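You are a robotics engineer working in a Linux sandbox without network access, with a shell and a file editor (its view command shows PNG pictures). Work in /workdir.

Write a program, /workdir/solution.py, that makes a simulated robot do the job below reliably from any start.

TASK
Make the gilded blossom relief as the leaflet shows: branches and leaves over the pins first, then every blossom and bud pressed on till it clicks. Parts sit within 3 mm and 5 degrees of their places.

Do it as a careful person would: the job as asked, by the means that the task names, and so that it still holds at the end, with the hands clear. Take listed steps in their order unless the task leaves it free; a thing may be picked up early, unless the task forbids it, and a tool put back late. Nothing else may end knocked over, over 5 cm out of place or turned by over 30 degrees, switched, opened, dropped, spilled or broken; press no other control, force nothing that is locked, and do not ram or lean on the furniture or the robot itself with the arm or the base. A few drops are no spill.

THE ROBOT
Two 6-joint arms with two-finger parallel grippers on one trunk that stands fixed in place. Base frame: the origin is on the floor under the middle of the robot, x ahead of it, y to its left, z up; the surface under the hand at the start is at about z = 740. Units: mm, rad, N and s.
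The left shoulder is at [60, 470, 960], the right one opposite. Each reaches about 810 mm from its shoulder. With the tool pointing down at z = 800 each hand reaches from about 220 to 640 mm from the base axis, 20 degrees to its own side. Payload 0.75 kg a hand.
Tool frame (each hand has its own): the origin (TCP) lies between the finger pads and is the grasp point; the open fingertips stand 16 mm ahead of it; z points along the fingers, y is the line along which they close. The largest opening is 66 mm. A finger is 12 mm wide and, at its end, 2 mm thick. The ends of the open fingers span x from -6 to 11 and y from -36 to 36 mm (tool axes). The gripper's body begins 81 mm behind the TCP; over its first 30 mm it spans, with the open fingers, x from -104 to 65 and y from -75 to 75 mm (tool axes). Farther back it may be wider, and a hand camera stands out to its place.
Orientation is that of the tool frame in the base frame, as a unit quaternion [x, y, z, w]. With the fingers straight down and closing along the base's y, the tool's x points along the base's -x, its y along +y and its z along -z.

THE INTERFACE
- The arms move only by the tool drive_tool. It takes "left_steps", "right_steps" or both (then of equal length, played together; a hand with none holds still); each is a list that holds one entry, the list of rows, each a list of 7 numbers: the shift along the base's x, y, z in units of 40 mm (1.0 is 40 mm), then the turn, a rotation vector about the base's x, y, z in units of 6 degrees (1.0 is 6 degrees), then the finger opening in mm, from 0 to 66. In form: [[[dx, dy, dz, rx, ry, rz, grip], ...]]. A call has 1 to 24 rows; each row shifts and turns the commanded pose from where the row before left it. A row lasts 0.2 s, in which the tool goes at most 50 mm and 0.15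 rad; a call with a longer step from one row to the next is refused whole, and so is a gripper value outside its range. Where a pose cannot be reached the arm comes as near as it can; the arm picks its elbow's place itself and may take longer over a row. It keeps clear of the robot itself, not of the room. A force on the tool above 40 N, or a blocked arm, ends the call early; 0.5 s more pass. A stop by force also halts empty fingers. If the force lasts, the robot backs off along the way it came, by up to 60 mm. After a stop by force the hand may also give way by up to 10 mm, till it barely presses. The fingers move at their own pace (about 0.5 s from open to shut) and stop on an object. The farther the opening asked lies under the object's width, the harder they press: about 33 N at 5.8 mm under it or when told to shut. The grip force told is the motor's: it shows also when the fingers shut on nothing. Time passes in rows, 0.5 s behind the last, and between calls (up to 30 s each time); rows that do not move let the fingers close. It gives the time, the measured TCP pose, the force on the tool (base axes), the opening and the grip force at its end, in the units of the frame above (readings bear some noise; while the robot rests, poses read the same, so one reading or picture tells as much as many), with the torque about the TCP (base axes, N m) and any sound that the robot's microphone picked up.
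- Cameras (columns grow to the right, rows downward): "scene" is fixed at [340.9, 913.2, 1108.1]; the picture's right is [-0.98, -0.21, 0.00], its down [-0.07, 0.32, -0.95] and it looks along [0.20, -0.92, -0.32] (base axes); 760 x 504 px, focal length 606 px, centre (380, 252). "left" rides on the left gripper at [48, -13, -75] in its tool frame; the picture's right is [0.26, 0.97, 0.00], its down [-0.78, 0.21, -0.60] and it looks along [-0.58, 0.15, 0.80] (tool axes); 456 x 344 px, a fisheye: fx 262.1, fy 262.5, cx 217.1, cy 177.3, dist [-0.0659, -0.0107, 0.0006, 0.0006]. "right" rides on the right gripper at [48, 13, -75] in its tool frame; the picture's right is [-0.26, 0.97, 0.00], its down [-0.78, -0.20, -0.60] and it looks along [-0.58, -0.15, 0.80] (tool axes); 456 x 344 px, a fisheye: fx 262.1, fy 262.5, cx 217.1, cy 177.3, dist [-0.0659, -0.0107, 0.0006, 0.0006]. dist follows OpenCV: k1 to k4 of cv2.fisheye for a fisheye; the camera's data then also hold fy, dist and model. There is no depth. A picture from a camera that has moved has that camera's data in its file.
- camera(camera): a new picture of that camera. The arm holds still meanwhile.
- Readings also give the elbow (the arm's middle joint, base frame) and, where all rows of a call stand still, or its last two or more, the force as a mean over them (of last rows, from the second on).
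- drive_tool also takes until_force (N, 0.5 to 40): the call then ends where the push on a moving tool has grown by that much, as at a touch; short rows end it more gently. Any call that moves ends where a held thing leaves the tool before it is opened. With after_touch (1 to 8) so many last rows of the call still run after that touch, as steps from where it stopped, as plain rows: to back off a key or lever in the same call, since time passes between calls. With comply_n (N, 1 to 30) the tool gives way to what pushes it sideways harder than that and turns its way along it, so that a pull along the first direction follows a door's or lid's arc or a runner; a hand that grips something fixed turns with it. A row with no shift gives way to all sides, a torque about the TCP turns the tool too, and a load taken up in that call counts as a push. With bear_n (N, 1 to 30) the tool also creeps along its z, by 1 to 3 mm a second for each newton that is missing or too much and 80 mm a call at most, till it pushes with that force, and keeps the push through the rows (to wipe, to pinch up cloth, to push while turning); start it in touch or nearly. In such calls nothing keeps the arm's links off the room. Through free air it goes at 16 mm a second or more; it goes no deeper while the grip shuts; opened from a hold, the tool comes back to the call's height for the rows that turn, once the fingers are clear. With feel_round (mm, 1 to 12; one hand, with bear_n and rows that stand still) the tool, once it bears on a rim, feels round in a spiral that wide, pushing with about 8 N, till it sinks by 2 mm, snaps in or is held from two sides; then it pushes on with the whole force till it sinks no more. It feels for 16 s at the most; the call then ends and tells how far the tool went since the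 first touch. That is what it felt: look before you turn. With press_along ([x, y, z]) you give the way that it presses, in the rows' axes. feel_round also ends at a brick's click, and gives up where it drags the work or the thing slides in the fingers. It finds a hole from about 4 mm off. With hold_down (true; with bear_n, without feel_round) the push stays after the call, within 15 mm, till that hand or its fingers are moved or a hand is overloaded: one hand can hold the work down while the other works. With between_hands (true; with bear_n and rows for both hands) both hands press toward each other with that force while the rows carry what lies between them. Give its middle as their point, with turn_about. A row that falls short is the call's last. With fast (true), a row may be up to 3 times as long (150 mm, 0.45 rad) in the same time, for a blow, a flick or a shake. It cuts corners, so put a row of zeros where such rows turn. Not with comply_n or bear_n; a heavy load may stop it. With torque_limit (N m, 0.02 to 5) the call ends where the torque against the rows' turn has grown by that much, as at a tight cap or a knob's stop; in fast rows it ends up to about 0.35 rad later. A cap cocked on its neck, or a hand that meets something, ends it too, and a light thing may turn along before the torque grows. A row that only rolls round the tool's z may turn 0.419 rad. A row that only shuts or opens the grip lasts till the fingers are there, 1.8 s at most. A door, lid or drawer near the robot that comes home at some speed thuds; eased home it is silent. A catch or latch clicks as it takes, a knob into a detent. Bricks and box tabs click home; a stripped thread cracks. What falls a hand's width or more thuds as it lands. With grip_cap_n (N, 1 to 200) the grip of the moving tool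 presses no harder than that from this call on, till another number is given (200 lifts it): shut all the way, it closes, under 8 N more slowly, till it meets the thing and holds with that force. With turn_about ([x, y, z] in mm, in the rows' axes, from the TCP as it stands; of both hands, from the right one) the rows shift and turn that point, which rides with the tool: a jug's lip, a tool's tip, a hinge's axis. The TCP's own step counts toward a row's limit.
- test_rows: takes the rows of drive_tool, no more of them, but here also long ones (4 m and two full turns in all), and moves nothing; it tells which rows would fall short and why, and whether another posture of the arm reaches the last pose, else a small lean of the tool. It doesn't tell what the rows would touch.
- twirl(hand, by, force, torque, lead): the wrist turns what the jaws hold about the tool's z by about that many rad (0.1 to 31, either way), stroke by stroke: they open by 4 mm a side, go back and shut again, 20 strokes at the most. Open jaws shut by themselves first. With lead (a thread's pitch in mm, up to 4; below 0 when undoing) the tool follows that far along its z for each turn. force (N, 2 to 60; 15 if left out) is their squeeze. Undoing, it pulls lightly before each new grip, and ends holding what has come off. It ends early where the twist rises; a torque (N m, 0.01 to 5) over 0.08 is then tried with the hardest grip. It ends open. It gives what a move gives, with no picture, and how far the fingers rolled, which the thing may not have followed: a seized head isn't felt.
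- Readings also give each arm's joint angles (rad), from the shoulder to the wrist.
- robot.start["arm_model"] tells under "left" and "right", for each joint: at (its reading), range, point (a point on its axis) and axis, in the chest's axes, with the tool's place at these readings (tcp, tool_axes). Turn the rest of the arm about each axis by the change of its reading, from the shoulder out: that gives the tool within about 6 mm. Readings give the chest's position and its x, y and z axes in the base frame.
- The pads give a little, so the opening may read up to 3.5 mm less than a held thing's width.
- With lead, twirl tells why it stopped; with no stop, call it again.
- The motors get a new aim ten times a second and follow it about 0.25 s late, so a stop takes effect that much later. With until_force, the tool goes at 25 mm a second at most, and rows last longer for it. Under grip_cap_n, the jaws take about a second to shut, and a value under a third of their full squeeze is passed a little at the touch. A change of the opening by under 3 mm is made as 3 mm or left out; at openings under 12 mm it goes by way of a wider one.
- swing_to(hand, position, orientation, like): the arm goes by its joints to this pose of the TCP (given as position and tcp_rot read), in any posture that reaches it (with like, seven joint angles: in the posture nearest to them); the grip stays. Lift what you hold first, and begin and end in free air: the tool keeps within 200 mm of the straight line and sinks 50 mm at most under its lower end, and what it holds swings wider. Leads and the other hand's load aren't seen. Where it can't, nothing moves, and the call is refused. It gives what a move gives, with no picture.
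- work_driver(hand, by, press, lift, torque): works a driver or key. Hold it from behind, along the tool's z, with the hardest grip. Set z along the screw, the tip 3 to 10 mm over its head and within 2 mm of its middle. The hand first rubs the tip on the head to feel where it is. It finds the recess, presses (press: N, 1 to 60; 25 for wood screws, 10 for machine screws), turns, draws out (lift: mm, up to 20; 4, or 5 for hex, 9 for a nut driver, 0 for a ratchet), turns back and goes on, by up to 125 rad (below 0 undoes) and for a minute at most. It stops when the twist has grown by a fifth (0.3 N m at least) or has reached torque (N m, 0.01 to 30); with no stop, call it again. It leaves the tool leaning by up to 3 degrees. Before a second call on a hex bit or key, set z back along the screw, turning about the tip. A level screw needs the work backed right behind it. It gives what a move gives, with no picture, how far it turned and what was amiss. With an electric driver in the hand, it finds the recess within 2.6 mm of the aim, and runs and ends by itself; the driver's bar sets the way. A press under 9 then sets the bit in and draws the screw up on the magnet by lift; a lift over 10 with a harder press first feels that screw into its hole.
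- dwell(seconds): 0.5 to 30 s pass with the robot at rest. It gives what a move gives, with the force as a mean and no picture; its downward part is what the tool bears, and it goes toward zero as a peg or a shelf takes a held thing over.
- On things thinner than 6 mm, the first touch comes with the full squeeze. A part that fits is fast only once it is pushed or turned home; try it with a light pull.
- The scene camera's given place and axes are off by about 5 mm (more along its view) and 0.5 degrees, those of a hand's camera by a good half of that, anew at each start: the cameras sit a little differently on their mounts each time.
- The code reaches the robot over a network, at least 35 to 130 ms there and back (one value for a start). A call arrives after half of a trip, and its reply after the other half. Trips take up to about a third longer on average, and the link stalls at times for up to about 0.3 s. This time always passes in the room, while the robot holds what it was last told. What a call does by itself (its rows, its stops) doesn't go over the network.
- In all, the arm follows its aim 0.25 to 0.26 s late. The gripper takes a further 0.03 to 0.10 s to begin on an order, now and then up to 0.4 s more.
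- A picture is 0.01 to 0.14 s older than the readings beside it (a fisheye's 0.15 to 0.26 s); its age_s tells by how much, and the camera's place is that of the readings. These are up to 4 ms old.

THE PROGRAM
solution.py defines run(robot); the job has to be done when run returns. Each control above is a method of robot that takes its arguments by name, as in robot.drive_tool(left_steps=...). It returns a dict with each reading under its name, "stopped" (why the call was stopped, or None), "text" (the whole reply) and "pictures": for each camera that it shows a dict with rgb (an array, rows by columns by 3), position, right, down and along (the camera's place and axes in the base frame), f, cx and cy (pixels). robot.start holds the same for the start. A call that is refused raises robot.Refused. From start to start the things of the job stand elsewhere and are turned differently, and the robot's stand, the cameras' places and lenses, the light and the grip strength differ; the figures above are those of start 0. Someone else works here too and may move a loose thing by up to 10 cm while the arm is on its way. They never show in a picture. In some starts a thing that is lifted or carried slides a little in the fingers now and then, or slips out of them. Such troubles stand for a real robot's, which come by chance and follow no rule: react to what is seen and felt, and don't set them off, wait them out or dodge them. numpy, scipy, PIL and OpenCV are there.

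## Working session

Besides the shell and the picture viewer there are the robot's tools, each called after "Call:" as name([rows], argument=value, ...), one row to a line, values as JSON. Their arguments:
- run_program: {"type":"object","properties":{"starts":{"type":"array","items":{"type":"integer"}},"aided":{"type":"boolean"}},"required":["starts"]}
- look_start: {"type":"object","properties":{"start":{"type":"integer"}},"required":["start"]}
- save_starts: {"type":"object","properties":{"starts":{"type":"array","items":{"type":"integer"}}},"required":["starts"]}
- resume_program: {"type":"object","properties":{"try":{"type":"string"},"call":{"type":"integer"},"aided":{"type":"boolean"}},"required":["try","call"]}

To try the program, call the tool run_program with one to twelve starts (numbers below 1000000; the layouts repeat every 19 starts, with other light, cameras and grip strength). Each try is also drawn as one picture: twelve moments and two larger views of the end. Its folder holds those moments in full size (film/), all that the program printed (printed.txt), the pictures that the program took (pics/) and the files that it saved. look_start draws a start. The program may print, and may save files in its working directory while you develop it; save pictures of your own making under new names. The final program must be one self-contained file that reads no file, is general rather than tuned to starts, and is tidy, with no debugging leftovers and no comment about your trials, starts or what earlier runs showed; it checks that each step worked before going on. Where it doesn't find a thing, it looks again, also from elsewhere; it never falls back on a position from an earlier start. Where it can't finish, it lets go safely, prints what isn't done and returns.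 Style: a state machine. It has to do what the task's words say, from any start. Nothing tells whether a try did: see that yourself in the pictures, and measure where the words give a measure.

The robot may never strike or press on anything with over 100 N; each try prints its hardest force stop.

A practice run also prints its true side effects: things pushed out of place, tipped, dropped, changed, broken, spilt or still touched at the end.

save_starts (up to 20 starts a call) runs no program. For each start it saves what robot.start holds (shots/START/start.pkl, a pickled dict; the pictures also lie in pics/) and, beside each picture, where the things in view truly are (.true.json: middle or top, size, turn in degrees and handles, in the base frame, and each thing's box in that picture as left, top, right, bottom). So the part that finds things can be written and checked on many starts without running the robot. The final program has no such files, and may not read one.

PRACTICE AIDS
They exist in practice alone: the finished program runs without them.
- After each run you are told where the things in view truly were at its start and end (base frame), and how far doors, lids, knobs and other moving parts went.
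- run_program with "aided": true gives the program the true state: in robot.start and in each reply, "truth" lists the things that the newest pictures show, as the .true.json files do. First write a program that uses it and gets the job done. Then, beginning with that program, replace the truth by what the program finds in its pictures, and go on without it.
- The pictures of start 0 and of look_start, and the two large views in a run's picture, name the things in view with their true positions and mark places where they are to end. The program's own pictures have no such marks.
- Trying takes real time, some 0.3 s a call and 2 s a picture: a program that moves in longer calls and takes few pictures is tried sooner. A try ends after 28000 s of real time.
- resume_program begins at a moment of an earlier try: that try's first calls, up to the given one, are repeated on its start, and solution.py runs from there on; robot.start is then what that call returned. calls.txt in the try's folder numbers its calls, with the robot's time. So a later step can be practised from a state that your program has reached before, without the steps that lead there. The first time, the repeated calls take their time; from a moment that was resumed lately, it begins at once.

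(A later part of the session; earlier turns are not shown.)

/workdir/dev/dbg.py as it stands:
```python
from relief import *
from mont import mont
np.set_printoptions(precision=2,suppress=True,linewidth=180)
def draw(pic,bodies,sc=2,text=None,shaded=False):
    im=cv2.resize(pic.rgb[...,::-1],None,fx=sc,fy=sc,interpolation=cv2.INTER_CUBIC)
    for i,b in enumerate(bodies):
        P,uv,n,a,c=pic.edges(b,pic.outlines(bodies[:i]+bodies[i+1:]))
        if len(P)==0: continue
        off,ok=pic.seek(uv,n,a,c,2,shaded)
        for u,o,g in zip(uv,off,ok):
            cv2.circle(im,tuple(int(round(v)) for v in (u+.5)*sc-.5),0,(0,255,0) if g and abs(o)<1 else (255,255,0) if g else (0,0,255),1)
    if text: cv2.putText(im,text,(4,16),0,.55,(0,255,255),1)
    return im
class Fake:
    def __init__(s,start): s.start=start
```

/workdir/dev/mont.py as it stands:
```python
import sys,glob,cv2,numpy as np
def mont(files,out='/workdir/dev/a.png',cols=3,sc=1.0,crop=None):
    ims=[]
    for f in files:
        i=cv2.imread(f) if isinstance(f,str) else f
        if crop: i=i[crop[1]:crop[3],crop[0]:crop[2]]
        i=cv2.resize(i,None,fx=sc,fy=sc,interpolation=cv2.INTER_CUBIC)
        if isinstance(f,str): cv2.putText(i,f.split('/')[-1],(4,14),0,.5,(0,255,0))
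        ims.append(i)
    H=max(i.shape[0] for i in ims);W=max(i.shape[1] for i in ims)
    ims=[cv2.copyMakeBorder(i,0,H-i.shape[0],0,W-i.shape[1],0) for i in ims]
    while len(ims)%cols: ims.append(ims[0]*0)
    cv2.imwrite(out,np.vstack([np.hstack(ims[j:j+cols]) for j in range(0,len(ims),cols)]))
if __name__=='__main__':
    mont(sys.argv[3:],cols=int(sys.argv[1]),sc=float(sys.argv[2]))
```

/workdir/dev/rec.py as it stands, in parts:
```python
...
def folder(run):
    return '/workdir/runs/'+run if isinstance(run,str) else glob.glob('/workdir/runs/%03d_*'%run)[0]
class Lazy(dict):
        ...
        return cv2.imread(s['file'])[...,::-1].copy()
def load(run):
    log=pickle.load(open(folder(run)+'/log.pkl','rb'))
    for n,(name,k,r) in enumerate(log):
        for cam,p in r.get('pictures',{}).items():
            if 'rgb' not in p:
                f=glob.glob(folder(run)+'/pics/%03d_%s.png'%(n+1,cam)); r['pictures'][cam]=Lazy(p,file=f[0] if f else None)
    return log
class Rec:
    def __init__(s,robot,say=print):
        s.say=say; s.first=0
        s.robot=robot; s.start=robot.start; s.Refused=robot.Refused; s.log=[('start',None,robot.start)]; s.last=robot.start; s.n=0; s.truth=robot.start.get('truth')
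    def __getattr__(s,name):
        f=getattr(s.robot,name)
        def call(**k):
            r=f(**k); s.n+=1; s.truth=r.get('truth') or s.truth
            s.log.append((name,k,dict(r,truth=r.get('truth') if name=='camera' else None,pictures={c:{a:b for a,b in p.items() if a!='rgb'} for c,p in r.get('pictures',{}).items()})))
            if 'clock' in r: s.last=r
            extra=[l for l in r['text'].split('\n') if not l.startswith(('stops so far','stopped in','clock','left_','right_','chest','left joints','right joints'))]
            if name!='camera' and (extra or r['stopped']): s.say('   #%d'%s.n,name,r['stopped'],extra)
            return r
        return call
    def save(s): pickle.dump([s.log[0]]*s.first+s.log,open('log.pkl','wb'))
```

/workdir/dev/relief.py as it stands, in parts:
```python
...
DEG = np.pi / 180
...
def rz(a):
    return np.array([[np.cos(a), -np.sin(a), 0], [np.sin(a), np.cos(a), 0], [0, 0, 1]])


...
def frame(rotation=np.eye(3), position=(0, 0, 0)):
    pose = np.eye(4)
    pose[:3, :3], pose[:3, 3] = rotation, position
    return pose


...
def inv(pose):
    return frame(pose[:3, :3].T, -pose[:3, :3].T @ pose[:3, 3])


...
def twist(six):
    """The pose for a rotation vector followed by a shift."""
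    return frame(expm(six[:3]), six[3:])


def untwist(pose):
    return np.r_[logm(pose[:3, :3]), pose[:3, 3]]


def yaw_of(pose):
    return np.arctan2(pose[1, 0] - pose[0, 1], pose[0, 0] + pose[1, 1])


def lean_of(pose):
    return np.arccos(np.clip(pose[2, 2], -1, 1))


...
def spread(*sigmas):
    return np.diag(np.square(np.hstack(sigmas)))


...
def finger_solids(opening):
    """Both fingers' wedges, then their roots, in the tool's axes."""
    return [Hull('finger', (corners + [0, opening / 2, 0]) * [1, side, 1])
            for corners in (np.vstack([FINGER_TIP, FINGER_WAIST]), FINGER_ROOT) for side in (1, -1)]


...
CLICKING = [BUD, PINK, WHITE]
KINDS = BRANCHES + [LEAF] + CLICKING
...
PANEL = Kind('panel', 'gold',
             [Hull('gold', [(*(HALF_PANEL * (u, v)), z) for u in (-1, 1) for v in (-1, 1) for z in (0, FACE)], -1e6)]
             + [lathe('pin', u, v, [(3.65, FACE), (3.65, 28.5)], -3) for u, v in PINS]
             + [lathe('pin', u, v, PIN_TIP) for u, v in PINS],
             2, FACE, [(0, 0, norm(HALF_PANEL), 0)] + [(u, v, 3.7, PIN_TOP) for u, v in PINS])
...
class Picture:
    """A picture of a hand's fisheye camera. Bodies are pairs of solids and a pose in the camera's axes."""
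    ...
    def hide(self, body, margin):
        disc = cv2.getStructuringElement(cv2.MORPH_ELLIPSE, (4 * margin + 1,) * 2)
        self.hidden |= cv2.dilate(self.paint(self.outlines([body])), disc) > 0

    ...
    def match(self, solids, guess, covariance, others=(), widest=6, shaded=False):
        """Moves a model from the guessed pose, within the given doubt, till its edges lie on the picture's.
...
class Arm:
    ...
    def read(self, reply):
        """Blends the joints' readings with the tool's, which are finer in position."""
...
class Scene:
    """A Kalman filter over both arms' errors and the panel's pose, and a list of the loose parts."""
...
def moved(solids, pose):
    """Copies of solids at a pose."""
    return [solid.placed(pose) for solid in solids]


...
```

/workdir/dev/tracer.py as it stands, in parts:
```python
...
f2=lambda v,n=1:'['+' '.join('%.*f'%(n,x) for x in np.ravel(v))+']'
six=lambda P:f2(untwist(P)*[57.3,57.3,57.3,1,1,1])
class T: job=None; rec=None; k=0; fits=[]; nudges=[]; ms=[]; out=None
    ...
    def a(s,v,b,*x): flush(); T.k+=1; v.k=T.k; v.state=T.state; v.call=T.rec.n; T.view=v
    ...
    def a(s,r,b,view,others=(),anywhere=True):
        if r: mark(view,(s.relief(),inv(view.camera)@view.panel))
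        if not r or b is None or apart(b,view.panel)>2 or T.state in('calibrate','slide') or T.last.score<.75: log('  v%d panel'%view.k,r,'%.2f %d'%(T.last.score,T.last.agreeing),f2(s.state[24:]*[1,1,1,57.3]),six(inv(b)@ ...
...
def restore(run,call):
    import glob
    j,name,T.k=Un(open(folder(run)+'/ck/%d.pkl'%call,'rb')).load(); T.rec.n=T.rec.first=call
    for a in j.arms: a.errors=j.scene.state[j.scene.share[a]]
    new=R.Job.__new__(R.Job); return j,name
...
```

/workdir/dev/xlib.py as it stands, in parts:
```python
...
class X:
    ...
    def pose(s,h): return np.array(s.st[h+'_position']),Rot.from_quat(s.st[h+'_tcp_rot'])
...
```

```bash
cd /workdir; dev/tr 023_start11 | sed -n 1,75p | cut -c1-220 | tail -52
```

```text
PICK #80 t128 sb1 right white blossom [386 -197 740] tilt 0 -> [460 -275]
   #92 drive_tool stopped in row 2 (right hand): the force on the tool passed its limit at 54 N (the readings are from after the stop); the commanded pose is now the measured one []
    settle failed [-0.6 0.5 -4.0] True [-2.7 -2.4 0.3]
PICK #92 t139 sb2 right white blossom [387 -197 740] tilt 0 -> [460 -275]
   #105 drive_tool stopped in row 2 (right hand): the force on the tool passed its limit at 41 N (the readings are from after the stop); the commanded pose is now the measured one []
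    settle failed [0.2 0.0 -4.0] True [0.3 -0.8 5.9]
PICK #105 t150 sb3 right white blossom [386 -197 740] tilt 10 -> [460 -275]
   #117 drive_tool stopped in row 2 (right hand): the force on the tool passed its limit at 58 N (the readings are from after the stop); the commanded pose is now the measured one []
    settle failed [-0.6 0.7 -3.8] True [-2.6 -2.6 0.7]
PICK #117 t162 sb4 right white blossom [387 -197 740] tilt 10 -> [460 -275]
   #129 drive_tool stopped in row 2 (right hand): the force on the tool passed its limit at 48 N (the readings are from after the stop); the commanded pose is now the measured one []
    settle failed [-1.1 -0.4 -3.7] True [-1.2 -1.1 7.0]
PICK #129 t174 sb5 right white blossom [387 -197 740] tilt 0 -> [460 -275]
    shut 32.2
SET_DOWN #142 t188 sb5
  v35 held 0.80 173 w32.2* [-1.0 1.1 1.5 2.2 -5.0 0.7]
PICK #155 t201 sb5 right white blossom [393 -79 740] tilt 10 -> [385 -250]
   #167 drive_tool stopped in row 1 (right hand): the force on the tool passed its limit at 40 N (the readings are from after the stop); the commanded pose is now the measured one []
    shut 39.4
SET_DOWN #167 t213 sb5
  v39 held 0.75 152 w32.2* [0.0 -0.6 -1.0 -0.3 -2.0 -0.2]
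PICK #181 t227 sb5 right pink blossom [464 -199 740] tilt 10 -> [510 -500]
   #192 drive_tool stopped in row 2 (right hand): the force on the tool passed its limit at 40 N (the readings are from after the stop); the commanded pose is now the measured one []
    settle failed [-0.1 1.0 -3.3] True [-1.6 -1.7 6.3]
PICK #192 t237 sb6 right pink blossom [465 -200 740] tilt 10 -> [510 -500]
   #204 drive_tool stopped in row 2 (right hand): the force on the tool passed its limit at 51 N (the readings are from after the stop); the commanded pose is now the measured one []
    settle failed [-0.2 1.6 -3.1] True [-3.5 -1.2 7.1]
PICK #204 t249 sb7 right pink blossom [465 -200 741] tilt 10 -> [510 -500]
    shut 27.4
SET_DOWN #218 t262 sb7
  v47 held 0.87 164 w27.4 [-0.5 -1.3 -0.3 0.5 0.6 -0.2]
PICK #231 t276 sb7 right pink blossom [573 -187 740] tilt 25 -> [560 -400]
    shut 27.6
SET_DOWN #243 t288 sb7
  v51 held 0.66 130 w27.6* [-1.1 -2.8 0.3 2.0 1.9 -0.9]
PICK #257 t304 sb7 right pink blossom [302 -180 741] tilt 0 -> [485 -575]
   #269 drive_tool stopped in row 2 (right hand): the force on the tool passed its limit at 48 N (the readings are from after the stop); the commanded pose is now the measured one []
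    settle failed [0.2 0.4 -2.9] True [-2.3 0.3 5.3]
PICK #269 t320 sb8 right pink blossom [303 -181 741] tilt 10 -> [485 -575]
   #282 drive_tool stopped in row 1 (right hand): the force on the tool passed its limit at 40 N (the readings are from after the stop); the commanded pose is now the measured one []
    shut 36.7
PICK #287 t337 sb9 left thick branch [302 181 741] tilt 0 -> [485 350]
    shut 13.2
SET_DOWN #298 t352 sb9
  v60 held 0.98 371 w13.2 [-0.3 -1.1 0.3 1.5 1.0 -1.0]
PICK #311 t367 sb9 right pink blossom [308 -182 741] tilt 10 -> [485 -575]
   #324 drive_tool stopped in row 1 (right hand): the force on the tool passed its limit at 50 N (the readings are from after the stop); the commanded pose is now the measured one []
    shut 39.1
PICK #329 t390 sb10 right pink blossom [314 -188 741] tilt 10 -> [485 -575]
   #340 drive_tool stopped in row 2 (right hand): the force on the tool passed its limit at 41 N (the readings are from after the stop); the commanded pose is now the measured one []
    settle failed [-1.0 1.1 -2.6] True [-2.6 -1.9 8.7]
PICK #340 t401 sb11 right pink blossom [314 -189 741] tilt 10 -> [485 -575]
```

```bash
cd /workdir; dev/tr 023_start12 | grep -n "pink" | head -3; dev/tr 023_start12 | awk '/PICK.*pink.*-> pink/{f=1} f' | head -60 | cut -c1-330
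```

```text
29:PICK #109 t135 sb0 right pink blossom [569 -182 740] tilt 10 -> [510 -450]
159:PICK #775 t819 sb0 right pink blossom [460 -370 740] tilt 0 -> pink blossom at (90, -50)
202:PICK #952 t998 sb9 right pink blossom [443 -314 740] tilt 0 -> pink blossom at (90, -50)
PICK #775 t819 sb0 right pink blossom [460 -370 740] tilt 0 -> pink blossom at (90, -50)
    shut 27.6
  v128 held 0.88 139 w27.6 [-0.0 -0.9 0.2 0.4 0.0 0.3]
  v129 held 0.88 133 w27.6 [-0.4 -0.0 0.1 0.1 -0.2 0.0]
WITHDRAW #805 t851 sb0
    [1.2 0.4 43.7] [-2.1 -1.1 38.6] [-0.8 0.2 38.0] [-0.5 -0.0 39.6] [0.5 0.0 38.2]F2 [-0.4 0.1 36.2]F2 [-0.3 0.1 36.0]F11 [-0.3 0.1 36.0]F8 [0.1 -0.0 35.9]F12 [2.3 0.1 35.8]F11
  v130 held 0.87 137 w27.6 [0.3 1.3 0.2 -0.3 0.1 0.1]
    gauged -0.9
    [3.0 5.3 42.2] [-0.3 4.6 40.0] [-0.6 4.4 37.6]F3 [-1.6 4.5 35.5]F4 [1.5 5.1 35.3]F9
WITHDRAW #825 t870 sb1
    [-1.5 -0.4 39.0] [-1.9 0.2 37.1]F2 [-2.2 0.0 36.4]F8 [-0.6 0.1 36.2]F9 [0.1 0.2 36.2]F11 [1.1 0.3 36.1]F13 [1.3 0.4 36.1]F14 [2.8 1.7 34.9]F15
  v131 held 0.82 127 w27.6* [3.8 12.0 -0.9 -1.7 0.4 -0.8]
  v132 held 0.87 124 w27.6 [0.6 -0.1 0.6 -0.6 0.3 0.6]
  v133 held 0.79 123 w27.6 [0.5 1.1 -0.3 -0.6 0.3 0.4]
    gauged -0.2
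    [-1.1 5.7 38.9] [-2.4 5.5 38.8] [0.7 4.9 40.5] [3.1 4.0 38.8]F2 [0.9 4.2 36.7]F8 [1.7 4.9 36.0]F14
WITHDRAW #857 t899 sb3
    [-0.4 -1.0 42.4] [-0.6 1.0 42.5] [-3.4 1.9 38.1] [-3.8 1.8 37.7] [-0.8 0.5 39.3] [-1.2 0.5 37.9]F2 [0.7 1.4 36.5]F6 [0.9 1.2 36.4]F13 [0.9 1.4 36.5]F7 [1.5 1.8 36.3]F14 [2.0 2.1 36.1]F16 [4.3 3.1 34.2]F10
  v134 held 0.78 134 w27.6* [6.3 21.1 -0.8 -2.1 0.1 -0.2]
  v135 held 0.86 143 w27.6 [0.6 1.3 -0.1 -0.9 0.4 0.6]
  v136 held 0.86 144 w27.6 [0.3 0.2 0.5 -0.1 0.2 0.0]
    gauged -1.3
    [2.0 4.4 41.1] [0.4 4.4 40.4] [0.3 5.0 38.2]F2 [-0.1 5.0 35.9]F1 [-0.4 5.0 34.9]F8
WITHDRAW #884 t924 sb5
    [-0.9 -1.1 42.2] [-1.1 -0.9 39.6] [-0.5 -1.2 37.3]F3 [1.9 -2.1 36.3]F7 [3.0 -1.8 36.4]F10
  v137 held 0.85 146 w27.6 [0.2 1.6 -0.6 0.4 -0.4 -0.2]
WITHDRAW #899 t938 sb6
    [-2.6 -0.3 41.2] [-3.4 -0.0 37.5] [-2.7 -0.9 38.7] [-1.6 0.6 39.7] [-1.5 0.7 39.7] [-1.7 0.6 38.2]F2 [-2.9 0.2 36.3]F3 [-1.0 0.1 36.0]F10 [-0.0 -0.0 36.0]F10 [2.4 0.4 35.7]F10
  v138 held 0.83 136 w27.3 [0.6 3.6 -0.1 -0.3 0.0 0.1]
  v139 held 0.84 131 w27.3 [0.2 -0.1 -0.4 0.7 -0.3 -0.3]
  v139 panel True 0.75 828 [343.4 -44.5 738.8 -95.4] [0.0 0.1 -0.0 0.1 0.5 0.0] 
    gauged -0.2
    [0.7 4.6 41.1] [-0.9 5.0 38.8]F2 [-1.6 5.5 36.4]F4 [1.8 4.6 36.0]F12
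WITHDRAW #920 t957 sb7
    [-2.4 -0.5 38.4] [-0.8 -0.5 39.1] [0.8 -1.1 37.1]F1 [0.8 -1.1 36.3]F7 [1.0 -1.1 36.2]F13 [1.6 -1.0 36.1]F13 [3.5 -0.3 36.0]F13
SET_DOWN #922 t959 sb8
  v140 held 0.67 113 w27.3* [0.6 4.1 -0.3 -0.1 -0.2 -0.0]
SLIDE #936 t977 sb8 right [ 90. -50.] [25 7 0] from [343.4 -44.5 738.8 -95.4] expect [360.8 -32.4] -91 tilt 0
  v142 panel True 0.90 1386 [342.6 -42.3 738.6 -95.4] [0.1 0.0 0.1 -2.4 -0.8 0.1] 
    shut 3.9
   #946 drive_tool stopped in row 2 (right hand): the force on the tool passed its limit at 40 N (the readings are from after the stop); the commanded pose is now the measured one []
    [-14 -13 14]w4 [2 4 3]w4
  v143 panel True 0.85 1291 [345.9 -38.7 738.7 -95.2] [0.1 0.1 0.0 -1.4 -0.3 -0.9] 
PICK #952 t998 sb9 right pink blossom [443 -314 740] tilt 0 -> pink blossom at (90, -50)
    shut 27.6
  v146 held 0.83 131 w27.6 [-0.4 -1.3 -0.2 0.5 1.0 -0.0]
  v147 held 0.92 142 w27.6 [-0.1 0.8 0.5 -0.1 -0.1 0.1]
WITHDRAW #976 t1022 sb9
    [-0.7 0.0 39.5] [-1.8 -0.1 36.1]F4 [-1.1 -0.1 35.9]F5 [0.1 -0.2 36.1]F12 [1.7 0.1 36.0]F12 [2.6 -0.1 35.8]F14
  v148 held 0.91 140 w27.6 [1.0 1.1 -0.0 -0.2 0.2 0.0]
    gauged -0.7
    [0.5 5.1 41.0] [-0.1 5.3 38.9]F2 [0.3 5.1 37.0]F3 [0.4 5.1 35.5]F9 [0.3 5.0 35.5]F13
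WITHDRAW #998 t1043 sb10
    [-1.7 0.5 39.7] [-0.9 -0.3 39.2] [-1.4 -0.3 39.3] [-0.5 0.2 37.6]F1 [-1.6 0.1 36.2]F10 [-1.1 0.1 36.1]F15 [-1.1 0.1 36.1]F11 [-0.3 -0.0 36.2]F12 [0.7 0.1 36.1]F13 [2.6 0.4 35.9]F14
  v149 held 0.90 139 w27.6 [1.1 2.4 -0.0 -0.4 0.2 -0.0]
  v150 held 0.88 138 w27.6 [0.3 0.4 -0.1 -0.1 0.0 0.0]
WITHDRAW #1014 t1057 sb11
    [-0.6 0.5 42.4] [-0.9 0.7 42.8] [-1.6 0.6 39.2] [-1.1 0.6 36.6]F2 [1.7 0.5 36.2]F11 [1.7 0.6 36.1]F7 [2.9 0.7 36.1]F10
  v151 held 0.90 140 w27.6 [-0.0 0.6 -0.4 -0.1 0.0 -0.0]
    gauged -0.7
```

```bash
cd /workdir/dev; cat ba2.py | cut -c1-260; head -22 ../runs/023_start11/trace.txt | cut -c1-200
```

```text
"""shape refinement from recorded views"""
import pickle,glob
from dbg import *
import relief as R
def runs(n):
    d=glob.glob('/workdir/runs/%03d_*'%n)[0]; return d,pickle.load(open(d+'/log.pkl','rb')),pickle.load(open(d+'/fits.pkl','rb'))[0]
def picture(log,f):
    for c in (f['call']-1,f['call']-2,f['call']):
        if log[c][0]=='camera':
            p=Picture(list(log[c][2]['pictures'].values())[0]); p.side=log[c][1]['camera']; p.hide((finger_solids(f['opening']),f['fingers']),3); return p
def dense(pic,s,T):
    rim=s.rim(inv(T)[:3,3]); rim=np.vstack([rim,rim[:1]]); L=np.r_[0,np.cumsum(norm(np.diff(rim,axis=0))+1e-9)]; t=np.linspace(0,L[-1],400,False)
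    uv=pic.project(apply(T,np.stack([np.interp(t,L,c) for c in rim.T],1))); n=(np.roll(uv,-1,0)-np.roll(uv,1,0))[:,::-1]*(1,-1); n/=norm(n)[:,None]
    return uv,n*np.sign((n*(uv-uv.mean(0))).sum())
def dist(pic,s,T,pts):
    uv,n=dense(pic,s,T); d=((pts[:,None]-uv[None])**2).sum(2); j=d.argmin(1); return ((uv[j]-pts)*n[j]).sum(1),d.min(1)
def bundle(build,par,sig,views,sched=(3,2,2,2)):
    names=list(sig); p0=dict(par); par=dict(par); h=.05
    for reach in sched:
        S=build(par); Sd=[[build({**par,k:par[k]+d}) for d in(h,-h)] for k in names]
        A=np.diag([1/sig[k]**2 for k in names]); b=A@np.array([par[k]-p0[k] for k in names]); rs=[]
        for v in views:
            pic,T=v['pic'],v['T']; P,uv,n,i,o=pic.edges((S,T),v['others']); off,ok=pic.seek(uv,n,i,o,reach,v['shaded'])
            own=np.argmin([dist(pic,s,T,uv)[1] for s in S],0); pts=uv+off[:,None]*n; bias=par.get('bias'+v['cam'],0); r=bias-off
            w=ok/(1+(r/(.4*reach))**2)**2/.6**2; rs.append(r[ok]); Js=np.zeros((len(r),len(names))); v['e']=(P,uv,n,i,o,off,ok,own)
            for j,k in enumerate(names):
                if k.startswith('bias'): Js[:,j]=k=='bias'+v['cam']; continue
                for q in set(own):
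                    m=own==q; Js[m,j]=(dist(pic,Sd[j][0][q],T,pts[m])[0]-dist(pic,Sd[j][1][q],T,pts[m])[0])/(2*h)
            f=lambda x:(pic.project(apply(T@twist(x),P))*n).sum(1); Jp=np.stack([(f(d)-f(-d))/2e-4 for d in np.eye(6)*1e-4],1)
            x=untwist(inv(v['T0'])@T); H=v['prior']+Jp.T@(Jp*w[:,None]); v['g']=v['prior']@x+Jp.T@(w*r); v['B']=Js.T@(Jp*w[:,None]); v['Hi']=np.linalg.inv(H)
            A+=Js.T@(Js*w[:,None])-v['B']@v['Hi']@v['B'].T; b+=Js.T@(w*r)-v['B']@v['Hi']@v['g']
        d=-np.linalg.solve(A,b)
        for k,x in zip(names,d): par[k]+=x
        for v in views: v['T']=v['T']@twist(-v['Hi']@(v['g']+v['B'].T@d))
    rs=np.concatenate(rs); sd=np.sqrt(np.diag(np.linalg.inv(A)))
    print('n',len(rs),'mad %.3f'%(np.median(abs(rs))*1.48),', '.join(f'{k}={par[k]:.2f}({s:.2f})' for k,s in zip(names,sd))); return par
def engaged(n,kind):
    d,log,fits=runs(n); out=[]
    for r in pickle.load(open(d+'/res.pkl','rb')):
        if r['kind']!=kind.name or not r['ok']: continue
        f=[f for f in fits if f['call']==r['call'] and f['what']=='held'][0]; pic=picture(log,f)
        m=pic.match(PANEL.solids,f['panel'],spread([.003]*3,[1.5]*3),[(kind.solids,f['pose'])]); e=inv(m.pose)@f['pose']
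        if e[2,3]>32.5 and kind in CLICKING: continue
        T0=m.pose@frame(e[:3,:3],(*r['pin'],e[2,3])); out.append(dict(pic=pic,T0=T0,T=f['pose'],prior=np.linalg.inv(spread(.03,.03,.001 if kind is BUD else .1,.15,.15,3)),shaded=True,others=pic.outlines([(PANEL.solids,m.pose)]),cam='%d%s'%(n,pic.side[0]),panel
    return out
def bl(colour,heart): return lambda p:petals(colour,5,p['out'],p['h'],p['rise']/10,(p['a'],p['b'],p['c']))+[Ellipsoid(heart,(0,0,p['dome']),np.diag([p['dr'],p['dr'],p['dc']]),10),lathe('pin',0,0,[(p['br'],0),(p['br'],8)],-10)]
PAR={WHITE:(bl('white','amber'),dict(out=10.59,h=10.9,rise=2,a=7.1,b=6.66,c=1.7,dome=11.3,dr=4.6,dc=3.2,br=7.5)),
     PINK:(bl('pink','ruby'),dict(out=9.3,h=11.2,rise=2,a=5.74,b=5.54,c=1.66,dome=11.8,dr=4.6,dc=3.2,br=7.5)),
     BUD:(lambda p:[lathe('red',0,0,[(p['br'],0),(p['br'],p['bh'])]),Ellipsoid('red',(0,0,p['h']),np.diag([p['r'],p['r'],p['c']]))],dict(br=7.6,bh=11,h=10,r=8.02,c=9.1))}
def show(views,S,sc=5):
    ims=[]
    for v in views:
        P,uv,n,i,o,off,ok,own=v['e']; c=uv.mean(0).astype(int); x0,y0=np.maximum(c-55,0); im=cv2.resize(v['pic'].rgb[y0:y0+110,x0:x0+110,::-1],None,fx=sc,fy=sc,interpolation=cv2.INTER_CUBIC)
        im=(255*(im/255.)**.7).astype('u1'); f=lambda p:tuple(int(round(x)) for x in (p-(x0,y0)+.5)*sc-.5)
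        for u,nn,q,g in zip(uv,n,off,ok): cv2.line(im,f(u),f(u+nn*q*3*g),(0,255,0) if g else (0,0,255)); cv2.circle(im,f(u),1,(255,255,255) if g else (0,0,255))
        ims.append(im)
    return ims
import re
def relief_of(f,skip=None):
    pl=Scene([]).places
    return PANEL.solids+[s for i,(p,q) in enumerate(zip(pl,f['filled'])) if q is not None and i!=skip for s in moved(p.kind.solids,q)]
def picked(n,kind,sd=.6):
    d,log,fits=runs(n); out=[]; fresh=False
    for l in open(d+'/trace.txt'):
        if 'shut' in l: fresh=True
        m=re.match(r'  v(\d+) held (\S+) .*?\[(.*?)\]',l)
        if m and fresh:
            fresh=False; f=[f for f in fits if f['k']==int(m[1]) and f['what']=='held'][0]
            if f['kind']!=kind.name or float(m[2])<.65: continue
            pic=picture(log,f); z=float(m[3].split()[5])
            out.append(dict(pic=pic,T0=f['pose']@shift(0,0,-z),T=f['pose'],prior=np.linalg.inv(spread(.02,.02,.001 if kind is BUD else .1,5,5,sd)),shaded=True,others=pic.outlines([(relief_of(f),f['panel'])]),cam='%d%s'%(n,pic.side[0])))
    return out
def checked(n,kind,z):
    d,log,fits=runs(n); out=[]; pl=Scene([]).places
    for f in fits:
        if f['what']=='check' and f['kind']==kind.name and f['good']:
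            pic=picture(log,f); e=inv(f['panel'])@f['pose']; s=.15 if kind in CLICKING else .35
            out.append(dict(pic=pic,T0=f['panel']@flat(*pl[f['place']].pose[:2,3],z,yaw_of(e)),T=f['pose'],prior=np.linalg.inv(spread(.01,.01,.001 if kind is BUD else .1,s,s,.4)),shaded=False,others=pic.outlines([(relief_of(f,f['place']),f['panel'])]),cam='%d%
    return out
PAR[LEAF]=(lambda p:petals('green',6,p['out'],p['h'],p['rise']/10,(p['a'],p['b'],p['c']))+[lathe('green',0,0,[(p['r'],0),(p['r'],p['top'])]),lathe('pin',0,0,[(p['hole'],p['top']),(p['hole'],p['top']+.02)],12)],dict(out=12.87,h=5.3,rise=.8,a=6.43,b=4.47,c=2.3,r
CALIBRATE #0 t0 sb0
  v1 panel True 0.87 338 [546.1 5.1 739.8 -88.8] [0.0 -0.0 -88.8 26.2 5.0 -0.2] [0.0 -0.0 0.1 -0.4 3.8 -0.1]
  v2 panel True 0.99 376 [542.7 3.8 739.7 -89.3] [0.0 0.0 -0.6 1.2 -3.5 0.0] [0.0 0.1 0.0 -0.9 4.0 0.5]
  v3 panel True 0.99 426 [543.5 5.0 739.7 -88.8] [-0.0 0.0 0.6 -1.3 0.8 -0.0] [0.0 0.2 0.0 -0.6 3.8 -0.1]
  v4 panel True 0.99 391 [543.7 4.8 739.5 -88.6] [0.0 -0.0 0.2 0.2 0.4 0.2] [-0.0 0.2 -0.2 -0.6 4.0 -0.2]
  v5 panel True 0.83 107 [543.6 4.9 739.4 -88.8] [-0.0 0.0 -0.2 -0.3 -0.2 -0.4] [-0.0 0.2 -0.2 -0.6 4.0 -0.0]
  v5 parts be lo fo missing ['th', 'le', 'bu', 'pi', 'wh'] 3
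  v6 panel True 0.96 102 [543.3 5.1 739.5 -88.8] [-0.0 0.1 -0.0 -1.4 -0.3 -1.0] [-0.0 0.2 -0.1 -0.7 4.0 -0.0]
  v6 parts lo fo le le le missing ['th', 'bu', 'pi', 'wh'] 6
  v7 panel False 0.00 0 [543.3 5.1 739.5 -88.8]  [-0.0 0.2 -0.1 -0.7 4.0 -0.0]
  v7 parts fo le missing ['th', 'bu', 'pi', 'wh'] 6
  v8 panel True 0.93 273 [543.1 5.2 739.9 -88.8] [0.0 -0.1 -0.1 1.0 -0.3 1.1] [-0.0 0.2 -0.1 -0.6 4.0 -0.0]
  v8 parts lo be wh le missing ['th', 'bu', 'pi', 'wh'] 7
  v9 panel True 0.96 351 [551.4 13.8 739.9 -87.8] [0.0 -0.0 1.0 -8.4 8.5 -0.0] [-0.1 -0.1 0.1 1.5 2.0 3.4]
  v10 panel True 0.99 426 [551.1 13.5 740.0 -87.8] [-0.0 0.0 -0.1 0.3 -0.3 0.3] [0.1 -0.1 -0.0 1.2 2.1 3.6]
  v11 panel True 0.99 397 [549.4 11.7 740.0 -88.0] [-0.0 -0.0 -0.2 1.8 -1.9 -0.5] [-0.2 -0.2 0.1 1.1 2.3 3.7]
  v12 panel True 0.99 409 [549.1 11.7 740.3 -88.1] [0.0 -0.1 -0.1 0.6 -0.2 0.6] [-0.1 -0.3 0.2 1.1 2.3 3.7]
  v13 panel True 0.93 89 [549.1 12.1 740.5 -88.1] [-0.0 -0.0 0.0 -0.5 -0.2 0.2] [-0.1 -0.1 -0.1 1.1 2.3 3.8]
  v13 parts bu bu bu pi wh wh pi wh pi pi pi missing ['th', 'wh'] 18
  v14 panel True 0.87 108 [548.9 12.0 740.7 -88.1] [0.0 0.1 -0.0 -0.3 -0.1 0.9] [-0.1 -0.2 0.0 1.1 2.3 3.8]
  v14 parts bu pi wh wh pi missing ['th'] 19
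  v15 panel False 0.76 13 [548.9 12.0 740.7 -88.1]  [-0.1 -0.2 0.0 1.1 2.3 3.8]
```

```bash
cd /workdir/dev; cat > u1.py <<'E'
import glob,os
from tracer import *
for d in sorted(glob.glob('/workdir/runs/023*'),key=lambda d:int(d.split('start')[1])):
    cks=sorted(int(os.path.basename(f)[:-4]) for f in glob.glob(d+'/ck/*'))
    T.rec=type('A',(),{})(); j,name=restore(d.split('/')[-1],cks[-1])
    print(d[-8:],*['| %s %s %s e%s'%(a.side[0],a.fingers_seen,six(a.mount@a.fingers),f2(a.errors[6:]*[57.3,57.3,57.3,1,1,1])) for a in j.arms],'z %.1f'%j.scene.table)
E
python3 u1.py; python3 mont.py 2 0.7 ../runs/023_start11/v009.jpg ../runs/023_start11/v022.jpg
```

```text
3_start0 | l True [0.2 -0.2 0.6 2.9 0.0 -1.9] e[0.1 0.2 0.2 -1.2 0.5 3.7] | r True [-0.1 0.1 -0.1 -3.6 -2.0 3.3] e[-0.2 0.0 0.2 1.9 -1.5 -6.3] z 738.3
3_start1 | l True [0.3 0.2 -0.0 -1.2 0.0 5.9] e[-0.3 0.1 0.0 0.3 2.7 -6.1] | r True [-0.3 0.2 0.1 1.1 3.9 -1.1] e[-0.4 0.0 0.1 -3.2 1.4 0.0] z 740.4
3_start2 | l True [0.1 0.2 0.0 0.7 -1.0 1.7] e[-0.3 -0.1 -0.1 1.5 1.3 -1.6] | r True [0.1 0.0 0.0 3.2 1.7 1.5] e[-0.1 0.1 0.1 -1.2 4.7 -0.3] z 739.8
3_start4 | l True [0.4 0.1 0.1 -0.7 -0.0 0.4] e[-0.4 0.1 -0.0 0.1 0.2 -0.4] | r True [-0.2 0.0 0.2 -4.6 -1.3 1.3] e[-0.3 -0.1 -0.0 0.5 -2.6 -4.9] z 739.4
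3_start5 | l True [0.4 0.2 0.0 4.3 -1.1 -3.2] e[-0.4 0.2 0.1 -0.2 2.0 4.5] | r True [-0.2 0.0 0.0 -3.8 3.0 3.1] e[-0.2 -0.1 0.2 -3.3 -0.9 -3.3] z 739.3
3_start6 | l True [0.2 -0.1 -0.3 -1.3 -0.3 0.7] e[0.0 -0.0 -0.1 1.2 0.3 -1.9] | r True [-0.4 0.3 -0.0 3.7 3.3 1.3] e[-0.4 -0.3 -0.2 -1.5 3.9 0.1] z 740.3
3_start7 | l True [0.1 -0.0 0.4 -2.9 -2.6 1.8] e[-0.0 0.0 -0.2 3.1 -1.1 -2.6] | r True [0.2 -0.3 -0.4 0.5 -1.5 -6.0] e[0.2 0.1 0.1 1.6 -2.3 4.4] z 739.2
3_start9 | l True [0.2 0.1 0.3 -2.1 -0.1 3.3] e[-0.2 -0.0 -0.1 1.3 1.3 -4.6] | r True [-0.2 0.0 -0.1 -3.4 1.4 2.1] e[-0.2 -0.0 0.2 -2.0 -1.6 -3.4] z 740.1
_start10 | l True [0.1 0.1 -0.2 5.0 1.4 -7.1] e[-0.3 0.0 0.1 -2.2 0.0 7.3] | r True [0.0 -0.1 -0.2 -0.5 -0.5 -0.8] e[-0.0 0.2 0.3 0.6 -0.6 -0.4] z 739.3
_start11 | l True [0.1 0.3 0.3 -2.3 -0.2 1.3] e[-0.4 -0.0 -0.1 0.9 -0.6 -3.6] | r True [0.6 0.2 1.2 0.2 -1.3 -7.2] e[-0.3 0.1 0.1 3.7 -2.5 -1.1] z 741.0
_start12 | l True [0.2 -0.1 -0.0 1.2 0.0 -2.9] e[-0.0 0.0 0.1 -1.1 -1.2 3.6] | r True [-0.1 0.2 -0.2 -0.8 -0.5 0.0] e[-0.4 0.0 0.3 0.6 -0.0 -1.5] z 739.1
_start13 | l True [0.0 0.0 0.1 2.5 -2.0 -0.7] e[-0.2 -0.0 -0.1 2.0 2.9 1.4] | r True [-0.0 -0.0 -0.0 0.0 1.6 -4.8] e[-0.0 0.1 0.2 -1.2 -0.9 1.6] z 741.3
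```

View /workdir/dev/a.png

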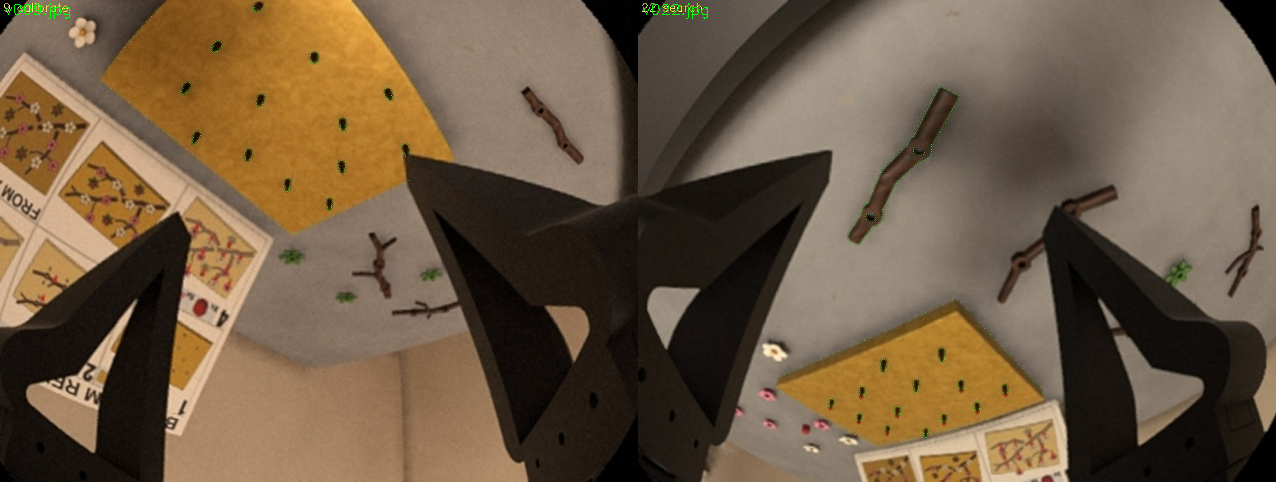

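```bash
cd /workdir/dev; cat > u2.py <<'E'
import glob,os
from tracer import *
from rec import load
for d in sorted(glob.glob('/workdir/runs/023*'),key=lambda d:int(d.split('start')[1])):
    run=d.split('/')[-1]; L=load(run); cks=sorted(int(os.path.basename(f)[:-4]) for f in glob.glob(d+'/ck/*'))
    T.rec=type('A',(),{})(); j,name=restore(run,cks[0])
    for a in j.arms:
        xs=[];sc=[]
        for n,(nm,k,r) in enumerate(L[:200]):
            if nm=='camera' and k['camera']==a.side and L[n+1][2][a.side+'_width']>60 and len(xs)<8:
                p=Picture(r['pictures'][a.side]); m=p.match(finger_solids(L[n+1][2][a.side+'_width'])[:2],inv(a.mount),spread([.007]*3,[3]*3),widest=16)
                xs.append(untwist(a.mount@m.pose)*[57.3,57.3,57.3,1,1,1]); sc.append(m.score)
        xs=np.array(xs); kf=six(inv(a.mount@twist(a.errors[6:])@inv(a.mount)))
        print(run[4:],a.side[0],'med',f2(np.median(xs,0)),'first',f2(xs[0]-np.median(xs,0)),'sd',f2(xs.std(0)),'kf',kf,f2([min(sc),max(sc)],2))
E
python3 u2.py
```

```text
[ WARN:0@1.287] global loadsave.cpp:275 findDecoder imread_(''): can't open/read file: check file path/integrity
Traceback (most recent call last):
  File "/workdir/dev/u2.py", line 11, in <module>
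    p=Picture(r['pictures'][a.side]); m=p.match(finger_solids(L[n+1][2][a.side+'_width'])[:2],inv(a.mount),spread([.007]*3,[3]*3),widest=16)
  File "/workdir/dev/relief.py", line 297, in __init__
    self.rgb = np.asarray(data['rgb'])
                          ~~~~^^^^^^^
  File "/workdir/dev/rec.py", line 8, in __missing__
    return cv2.imread(s['file'])[...,::-1].copy()
           ~~~~~~~~~~~~~~~~~~~~~^^^^^^^^^^
TypeError: 'NoneType' object is not subscriptable
```

```bash
cd /workdir/dev; python3 - <<'E'
s=open('rec.py').read()
i=s.index('def load'); j=s.index('class Rec')
s=s[:i]+'''def load(run):
    import os
    log=pickle.load(open(folder(run)+'/log.pkl','rb'))
    files=sorted(glob.glob(folder(run)+'/pics/*.png'),key=lambda f:int(os.path.basename(f).split('_')[0]))
    todo=[(r,cam) for name,k,r in log for cam,p in r.get('pictures',{}).items() if 'rgb' not in p]
    for (r,cam),f in zip(todo[::-1],files[::-1]):
        assert cam in f; r['pictures'][cam]=Lazy(r['pictures'][cam],file=f)
    return log
'''+s[j:]
open('rec.py','w').write(s)
E
python3 u2.py
```

```text
start0 l med [0.2 -0.2 0.6 2.9 0.0 -1.9] first [0.0 -0.0 0.0 0.0 0.0 0.0] sd [0.0 0.0 0.0 0.0 0.0 0.0] kf [0.2 -0.2 -0.0 2.9 0.1 -2.3] [0.93 0.99]
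start0 r med [-0.1 0.1 -0.1 -3.6 -2.0 3.3] first [-0.0 -0.0 -0.0 0.0 0.0 -0.1] sd [0.0 0.0 0.0 0.0 0.0 0.1] kf [-0.2 0.1 -0.1 -3.9 -2.6 3.8] [0.93 0.99]
start1 l med [0.3 0.2 -0.0 -1.3 0.0 5.9] first [0.0 0.0 0.0 0.0 0.0 -0.0] sd [0.0 0.0 0.0 0.0 0.0 0.1] kf [0.2 0.3 -0.0 -1.2 -0.4 6.1] [0.95 0.98]
start1 r med [-0.2 0.2 0.1 1.1 3.9 -1.2] first [-0.0 0.0 -0.0 -0.0 -0.0 0.0] sd [0.0 0.0 0.0 0.0 0.0 0.0] kf [0.0 0.2 -0.1 0.7 3.3 -0.0] [0.94 0.99]
start2 l med [0.1 0.2 0.0 0.7 -1.0 1.6] first [-0.0 0.0 -0.0 0.0 -0.0 0.0] sd [0.0 0.0 0.0 0.0 0.0 0.0] kf [-0.0 0.4 -0.0 0.9 -1.3 2.2] [0.93 0.99]
start2 r med [0.1 0.0 0.0 3.2 1.7 1.5] first [0.0 0.0 0.0 0.0 0.0 0.0] sd [0.0 0.0 0.0 0.0 0.0 0.0] kf [0.2 0.2 -0.0 3.3 1.9 2.5] [0.94 0.99]
start4 l med [0.4 0.1 0.1 -0.7 -0.0 0.5] first [-0.0 0.0 -0.0 0.0 -0.0 -0.0] sd [0.0 0.0 0.0 0.0 0.0 0.0] kf [0.2 0.3 0.1 -0.3 -0.3 1.6] [0.92 0.99]
start4 r med [-0.2 0.0 0.2 -4.6 -1.3 1.3] first [-0.0 -0.0 -0.0 -0.0 0.0 0.0] sd [0.0 0.0 0.0 0.0 0.0 0.0] kf [-0.2 0.2 -0.0 -4.5 -1.4 3.3] [0.96 0.98]
start5 l med [0.4 0.2 0.0 4.3 -1.1 -3.2] first [-0.0 0.0 -0.0 -0.0 -0.0 -0.0] sd [0.0 0.0 0.0 0.0 0.0 0.0] kf [0.4 0.3 0.0 4.7 -1.3 -1.5] [0.93 0.99]
start5 r med [-0.1 0.0 0.1 -3.8 3.0 3.1] first [-0.0 0.0 -0.0 -0.0 -0.0 -0.1] sd [0.0 0.0 0.0 0.0 0.0 0.0] kf [-0.0 0.1 -0.1 -3.7 2.3 3.2] [0.98 0.99]
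start6 l med [0.1 -0.0 -0.3 -1.3 -0.3 0.7] first [0.0 -0.0 0.0 0.0 0.0 0.0] sd [0.0 0.0 0.0 0.0 0.0 0.0] kf [0.0 0.1 0.0 -0.7 -0.3 1.6] [0.95 0.98]
start6 r med [-0.4 0.2 -0.0 3.7 3.3 1.3] first [0.0 0.0 0.0 0.0 0.0 -0.0] sd [0.0 0.0 0.0 0.0 0.0 0.0] kf [-0.5 0.4 0.1 3.6 3.2 2.8] [0.95 0.98]
start7 l med [0.1 -0.0 0.4 -2.9 -2.6 1.8] first [-0.0 -0.0 -0.0 -0.0 -0.0 0.0] sd [0.0 0.0 0.0 0.0 0.0 0.1] kf [-0.0 0.1 0.1 -2.4 -2.2 1.9] [0.93 0.99]
start7 r med [0.2 -0.3 -0.4 0.5 -1.5 -6.0] first [0.0 -0.0 0.0 -0.0 -0.0 -0.0] sd [0.0 0.0 0.0 0.0 0.0 0.0] kf [0.3 -0.2 0.0 0.5 -2.0 -4.8] [0.86 0.99]
start9 l med [0.1 0.1 0.2 -2.1 -0.1 3.4] first [0.1 -0.1 0.1 0.0 0.0 -0.0] sd [0.0 0.0 0.0 0.0 0.0 0.0] kf [-0.1 0.1 0.1 -1.8 -0.6 4.0] [0.96 0.98]
start9 r med [-0.1 0.1 -0.1 -3.4 1.4 2.1] first [-0.1 -0.0 -0.0 -0.0 -0.0 0.0] sd [0.1 0.0 0.0 0.0 0.0 0.1] kf [0.1 0.2 -0.1 -3.2 1.2 2.5] [0.94 0.99]
start10 l med [0.1 0.1 -0.2 5.0 1.4 -7.0] first [0.0 -0.0 0.0 0.0 0.0 -0.0] sd [0.0 0.0 0.0 0.0 0.0 0.0] kf [0.2 0.1 -0.1 4.9 0.6 -6.6] [0.90 0.99]
start10 r med [0.0 -0.1 -0.2 -0.5 -0.5 -0.8] first [-0.0 0.0 -0.0 0.0 -0.0 0.0] sd [0.0 0.0 0.0 0.0 0.0 0.0] kf [-0.0 0.0 -0.1 -0.4 -0.8 -0.3] [0.93 0.99]
start11 l med [0.1 0.3 0.3 -2.3 -0.2 1.3] first [0.0 0.0 -0.0 0.0 0.0 0.0] sd [0.0 0.0 0.0 0.0 0.0 0.0] kf [0.0 0.4 0.0 -2.3 -0.3 2.8] [0.93 0.98]
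start11 r med [0.1 0.1 -0.3 -1.6 -4.5 -1.7] first [0.5 0.1 1.5 1.8 3.2 -5.6] sd [0.2 0.0 0.5 0.6 1.1 1.8] kf [0.1 0.3 0.0 -1.3 -4.4 -0.1] [0.90 0.99]
start12 l med [0.2 -0.1 -0.0 1.2 0.0 -3.0] first [-0.0 0.0 -0.0 -0.0 -0.0 0.0] sd [0.0 0.0 0.0 0.0 0.0 0.0] kf [0.2 0.0 -0.1 1.7 -0.1 -3.3] [0.93 0.98]
start12 r med [-0.1 0.2 -0.2 -0.8 -0.5 0.0] first [0.0 -0.0 -0.0 -0.0 0.0 -0.0] sd [0.0 0.0 0.0 0.0 0.0 0.0] kf [-0.1 0.1 -0.1 -0.5 -1.1 1.6] [0.94 0.99]
start13 l med [0.0 0.0 0.1 2.4 -2.0 -0.7] first [0.0 0.0 0.0 0.0 0.0 -0.0] sd [0.0 0.0 0.0 0.0 0.0 0.0] kf [0.0 0.1 0.1 2.8 -2.7 0.7] [0.96 0.99]
start13 r med [-0.0 -0.1 -0.0 0.0 1.6 -4.8] first [-0.0 0.0 -0.0 0.0 -0.0 -0.0] sd [0.0 0.0 0.0 0.0 0.0 0.0] kf [0.1 0.1 -0.0 0.3 1.6 -2.6] [0.95 0.99]
```

```bash
cd /workdir/dev; cat > off.py <<'E'
"""offline helpers over recorded runs"""
import glob,os,re
from tracer import *
from rec import load
def all_runs(prefix): return [d.split('/')[-1] for d in sorted(glob.glob('/workdir/runs/%s*'%prefix),key=lambda d:int(d.split('start')[1]))]
def fits(run): return pickle.load(open(folder(run)+'/fits.pkl','rb'))[0]
def picture(log,f):
    for c in (f['call']-1,f['call']-2,f['call']):
        if log[c][0]=='camera':
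            p=Picture(list(log[c][2]['pictures'].values())[0]); p.side=log[c][1]['camera']; p.hide((finger_solids(f['opening']),f['fingers']),3); return p
KN={k.name:k for k in KINDS}
PL=Scene([]).places
def relief_of(f,skip=None,snap=False):
    def sn(p,q): return p.pose@frame(rz(yaw_of(q))) if snap and p.kind in CLICKING else q
    return PANEL.solids+[s for i,(p,q) in enumerate(zip(PL,f['filled'])) if q is not None and i!=skip for s in moved(p.kind.solids,sn(p,q))]
E
cat > u3.py <<'E'
from off import *
out=[]
for run in all_runs('023')+['022_start8']:
    L=load(run); F=fits(run)
    for f in F:
        if f['what']=='held' and f['state']=='fasten' and KN[f['kind']] in CLICKING:
            kind=KN[f['kind']]; pic=picture(L,f); row=[]
            for solids in (relief_of(f),PANEL.solids):
                m=pic.match(solids,f['panel'],spread([.004]*3,[1.5]*3),[(kind.solids,f['pose'])]+([] if solids is not PANEL.solids else [(relief_of(f)[27:],f['panel'])]))
                e=inv(m.pose)@f['pose']; d=e[:3,3]-f['seat'][:3,3]; eye=inv(m.pose)[:3,3]; ray=e[:3,3]+[0,0,11]-eye; a=np.arctan2(ray[1],ray[0])
                d=rz(-a)@d; row+=[*d,m.score]
            tilt=lean_of(e)/DEG
            out.append((run,kind.name,f['k'],f['seat'][:2,3],np.hypot(*ray[:2])/-ray[2],row,tilt))
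pickle.dump(out,open('u3.pkl','wb'))
for kn in ('white blossom','pink blossom','bud'):
    print(kn)
    for run in all_runs('023')+['022_start8']:
        print(' ',run[4:],*[f2(o[5][:3]) for o in out if o[0]==run and o[1]==kn])
    A=np.array([o[5]+[o[4],o[6]] for o in out if o[1]==kn]); print(np.median(A,0),A.std(0))
E
python3 u3.py
```

```text
white blossom
  start0 [-0.3 -0.7 2.7] [-1.3 -0.4 0.9] [-0.3 -0.1 0.7] [-0.6 -0.3 1.6] [-0.2 0.3 2.2]
  start1 [-0.6 -0.0 3.0] [-0.3 0.2 0.8] [-0.1 0.2 1.0] [-0.8 -0.6 2.2] [-1.1 -0.4 3.0]
  start2
  start4 [-0.3 -0.0 1.9] [-0.3 0.1 0.6] [-0.5 0.0 2.0] [-0.8 -0.1 2.8] [-1.3 -0.7 1.8]
  start5 [-1.0 -0.3 2.2] [-0.8 -0.5 1.1] [-1.3 0.3 1.8] [0.0 0.5 3.0] [-0.7 0.3 1.9]
  start6 [-1.3 -0.1 3.6] [-2.4 0.1 2.9] [-1.0 0.3 1.9] [-0.3 0.3 1.1] [-0.1 -0.2 3.0]
  start7 [-0.6 -0.3 2.2] [-0.1 0.1 2.2] [-1.1 0.4 2.0] [-1.0 0.6 2.1] [-0.7 -0.1 2.4]
  start9 [-1.4 0.0 1.5] [-1.6 -0.1 3.3] [-0.6 0.1 2.8] [0.1 0.2 2.2] [-0.8 0.2 1.5]
  start10 [-0.2 -1.0 1.9] [-0.1 -1.1 0.9] [-0.5 -0.6 1.2] [-0.7 -0.1 1.3] [-0.5 -0.1 1.7]
  start11
  start12 [-0.7 -0.3 3.1] [-1.2 -0.1 2.2] [-0.8 -0.1 2.6] [0.0 -0.3 1.8] [0.1 -0.1 2.4]
  start13 [-0.3 -0.1 1.9] [0.1 0.1 1.1] [-0.0 0.5 0.4] [0.4 0.4 0.5] [-1.8 0.2 2.8]
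  start8 [-1.1 -0.1 2.2] [0.1 -0.8 2.0] [-0.4 0.2 0.8] [-0.6 0.3 3.4] [-1.2 0.0 1.0]
[-0.57 -0.05  1.98  0.81 -0.42  0.17  1.97  0.91  0.8   0.9 ] [0.54 0.37 0.8  0.08 0.57 0.29 0.82 0.05 0.37 0.67]
pink blossom
  start0 [-2.1 0.2 2.2] [-1.0 -0.8 3.3] [-2.2 0.1 3.8] [-1.4 -0.4 2.8] [-2.0 -0.2 2.2]
  start1 [-1.1 -0.8 3.9] [9.0 -2.3 0.2] [-1.0 0.4 1.1] [-1.7 -1.0 2.3] [-0.9 0.0 1.6] [-0.6 -0.0 2.6] [-0.3 0.2 0.7]
  start2
  start4 [-0.4 -1.1 1.1] [-2.3 -1.0 3.3] [-1.0 0.1 1.4] [-1.9 -0.2 2.3] [-2.2 -0.1 3.7] [-1.9 0.0 2.8]
  start5 [-1.0 -0.6 3.0] [-1.7 -0.3 2.3] [-1.4 0.7 2.1] [-1.5 -0.4 3.0] [-0.6 0.1 0.9]
  start6 [-0.3 -0.1 1.1] [-2.2 0.2 3.0] [-1.3 -0.7 1.4] [-0.4 0.1 1.0] [-0.6 0.2 1.4]
  start7 [-1.0 -0.8 1.9] [-1.0 -0.2 3.3] [-0.1 -0.7 3.2] [-1.7 -0.1 1.8] [-1.6 -0.4 2.4] [-1.7 0.1 2.4]
  start9 [-0.9 -0.4 1.4] [-1.2 0.5 0.7] [-0.9 -0.1 0.8] [-2.5 -0.3 2.6] [-1.6 0.4 2.4]
  start10 [-0.6 -1.3 2.5] [-0.2 -0.4 3.5] [-2.3 -1.1 2.5] [-1.5 0.0 3.9] [-0.6 0.5 1.8]
  start11
  start12
  start13 [-1.7 -0.6 1.6] [-0.9 0.3 3.2] [-1.4 0.6 1.2] [-0.1 -0.3 2.6] [-2.3 -0.7 2.9] [-0.4 0.5 2.2] [-0.5 0.2 -0.1]
  start8 [-2.8 -0.7 3.3] [-1.4 0.6 3.8] [-1.0 -0.8 2.2] [-2.3 0.0 3.4] [-1.7 0.6 1.5]
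[-1.24 -0.14  2.29  0.8  -0.83  0.    2.65  0.92  0.82  0.81] [1.52 0.57 0.99 0.07 1.44 0.37 1.05 0.06 0.35 4.75]
bud
  start0 [-0.9 -1.4 2.3] [-0.7 -0.5 2.6] [-0.9 -0.7 2.6]
  start1 [-0.4 -0.7 1.7] [-0.0 -0.2 2.0] [-1.3 -0.2 1.5]
  start2
  start4 [-0.8 -0.8 1.9] [-1.3 -0.6 3.5] [-0.5 -0.0 1.3]
  start5 [-0.1 -0.7 2.2] [-0.9 0.0 3.5] [-1.1 -0.3 2.7]
  start6 [-0.8 -0.2 2.3] [-0.4 -0.3 2.8] [-0.4 -0.6 2.5] [-1.3 -1.0 1.9] [0.0 -0.8 1.9]
  start7 [-0.7 -0.8 1.9] [-0.6 -0.2 3.3] [-1.0 -0.8 2.9] [-0.6 -0.7 1.0]
  start9 [-0.6 -0.2 2.8] [-1.1 -0.9 1.7]
  start10 [0.1 -0.4 1.3] [0.5 -1.2 2.9] [0.0 -0.8 2.2]
  start11
  start12
  start13 [0.2 -0.1 1.9] [-0.5 -0.8 1.5] [-0.2 -0.1 2.2]
  start8 [-1.1 -0.5 2.1] [-0.7 0.1 4.1] [-0.7 -0.4 1.9]
[-0.64 -0.54  2.17  0.73 -0.21  0.05  2.52  0.79  0.77  1.66] [0.47 0.37 0.69 0.08 0.65 0.65 0.77 0.15 0.38 0.87]
```

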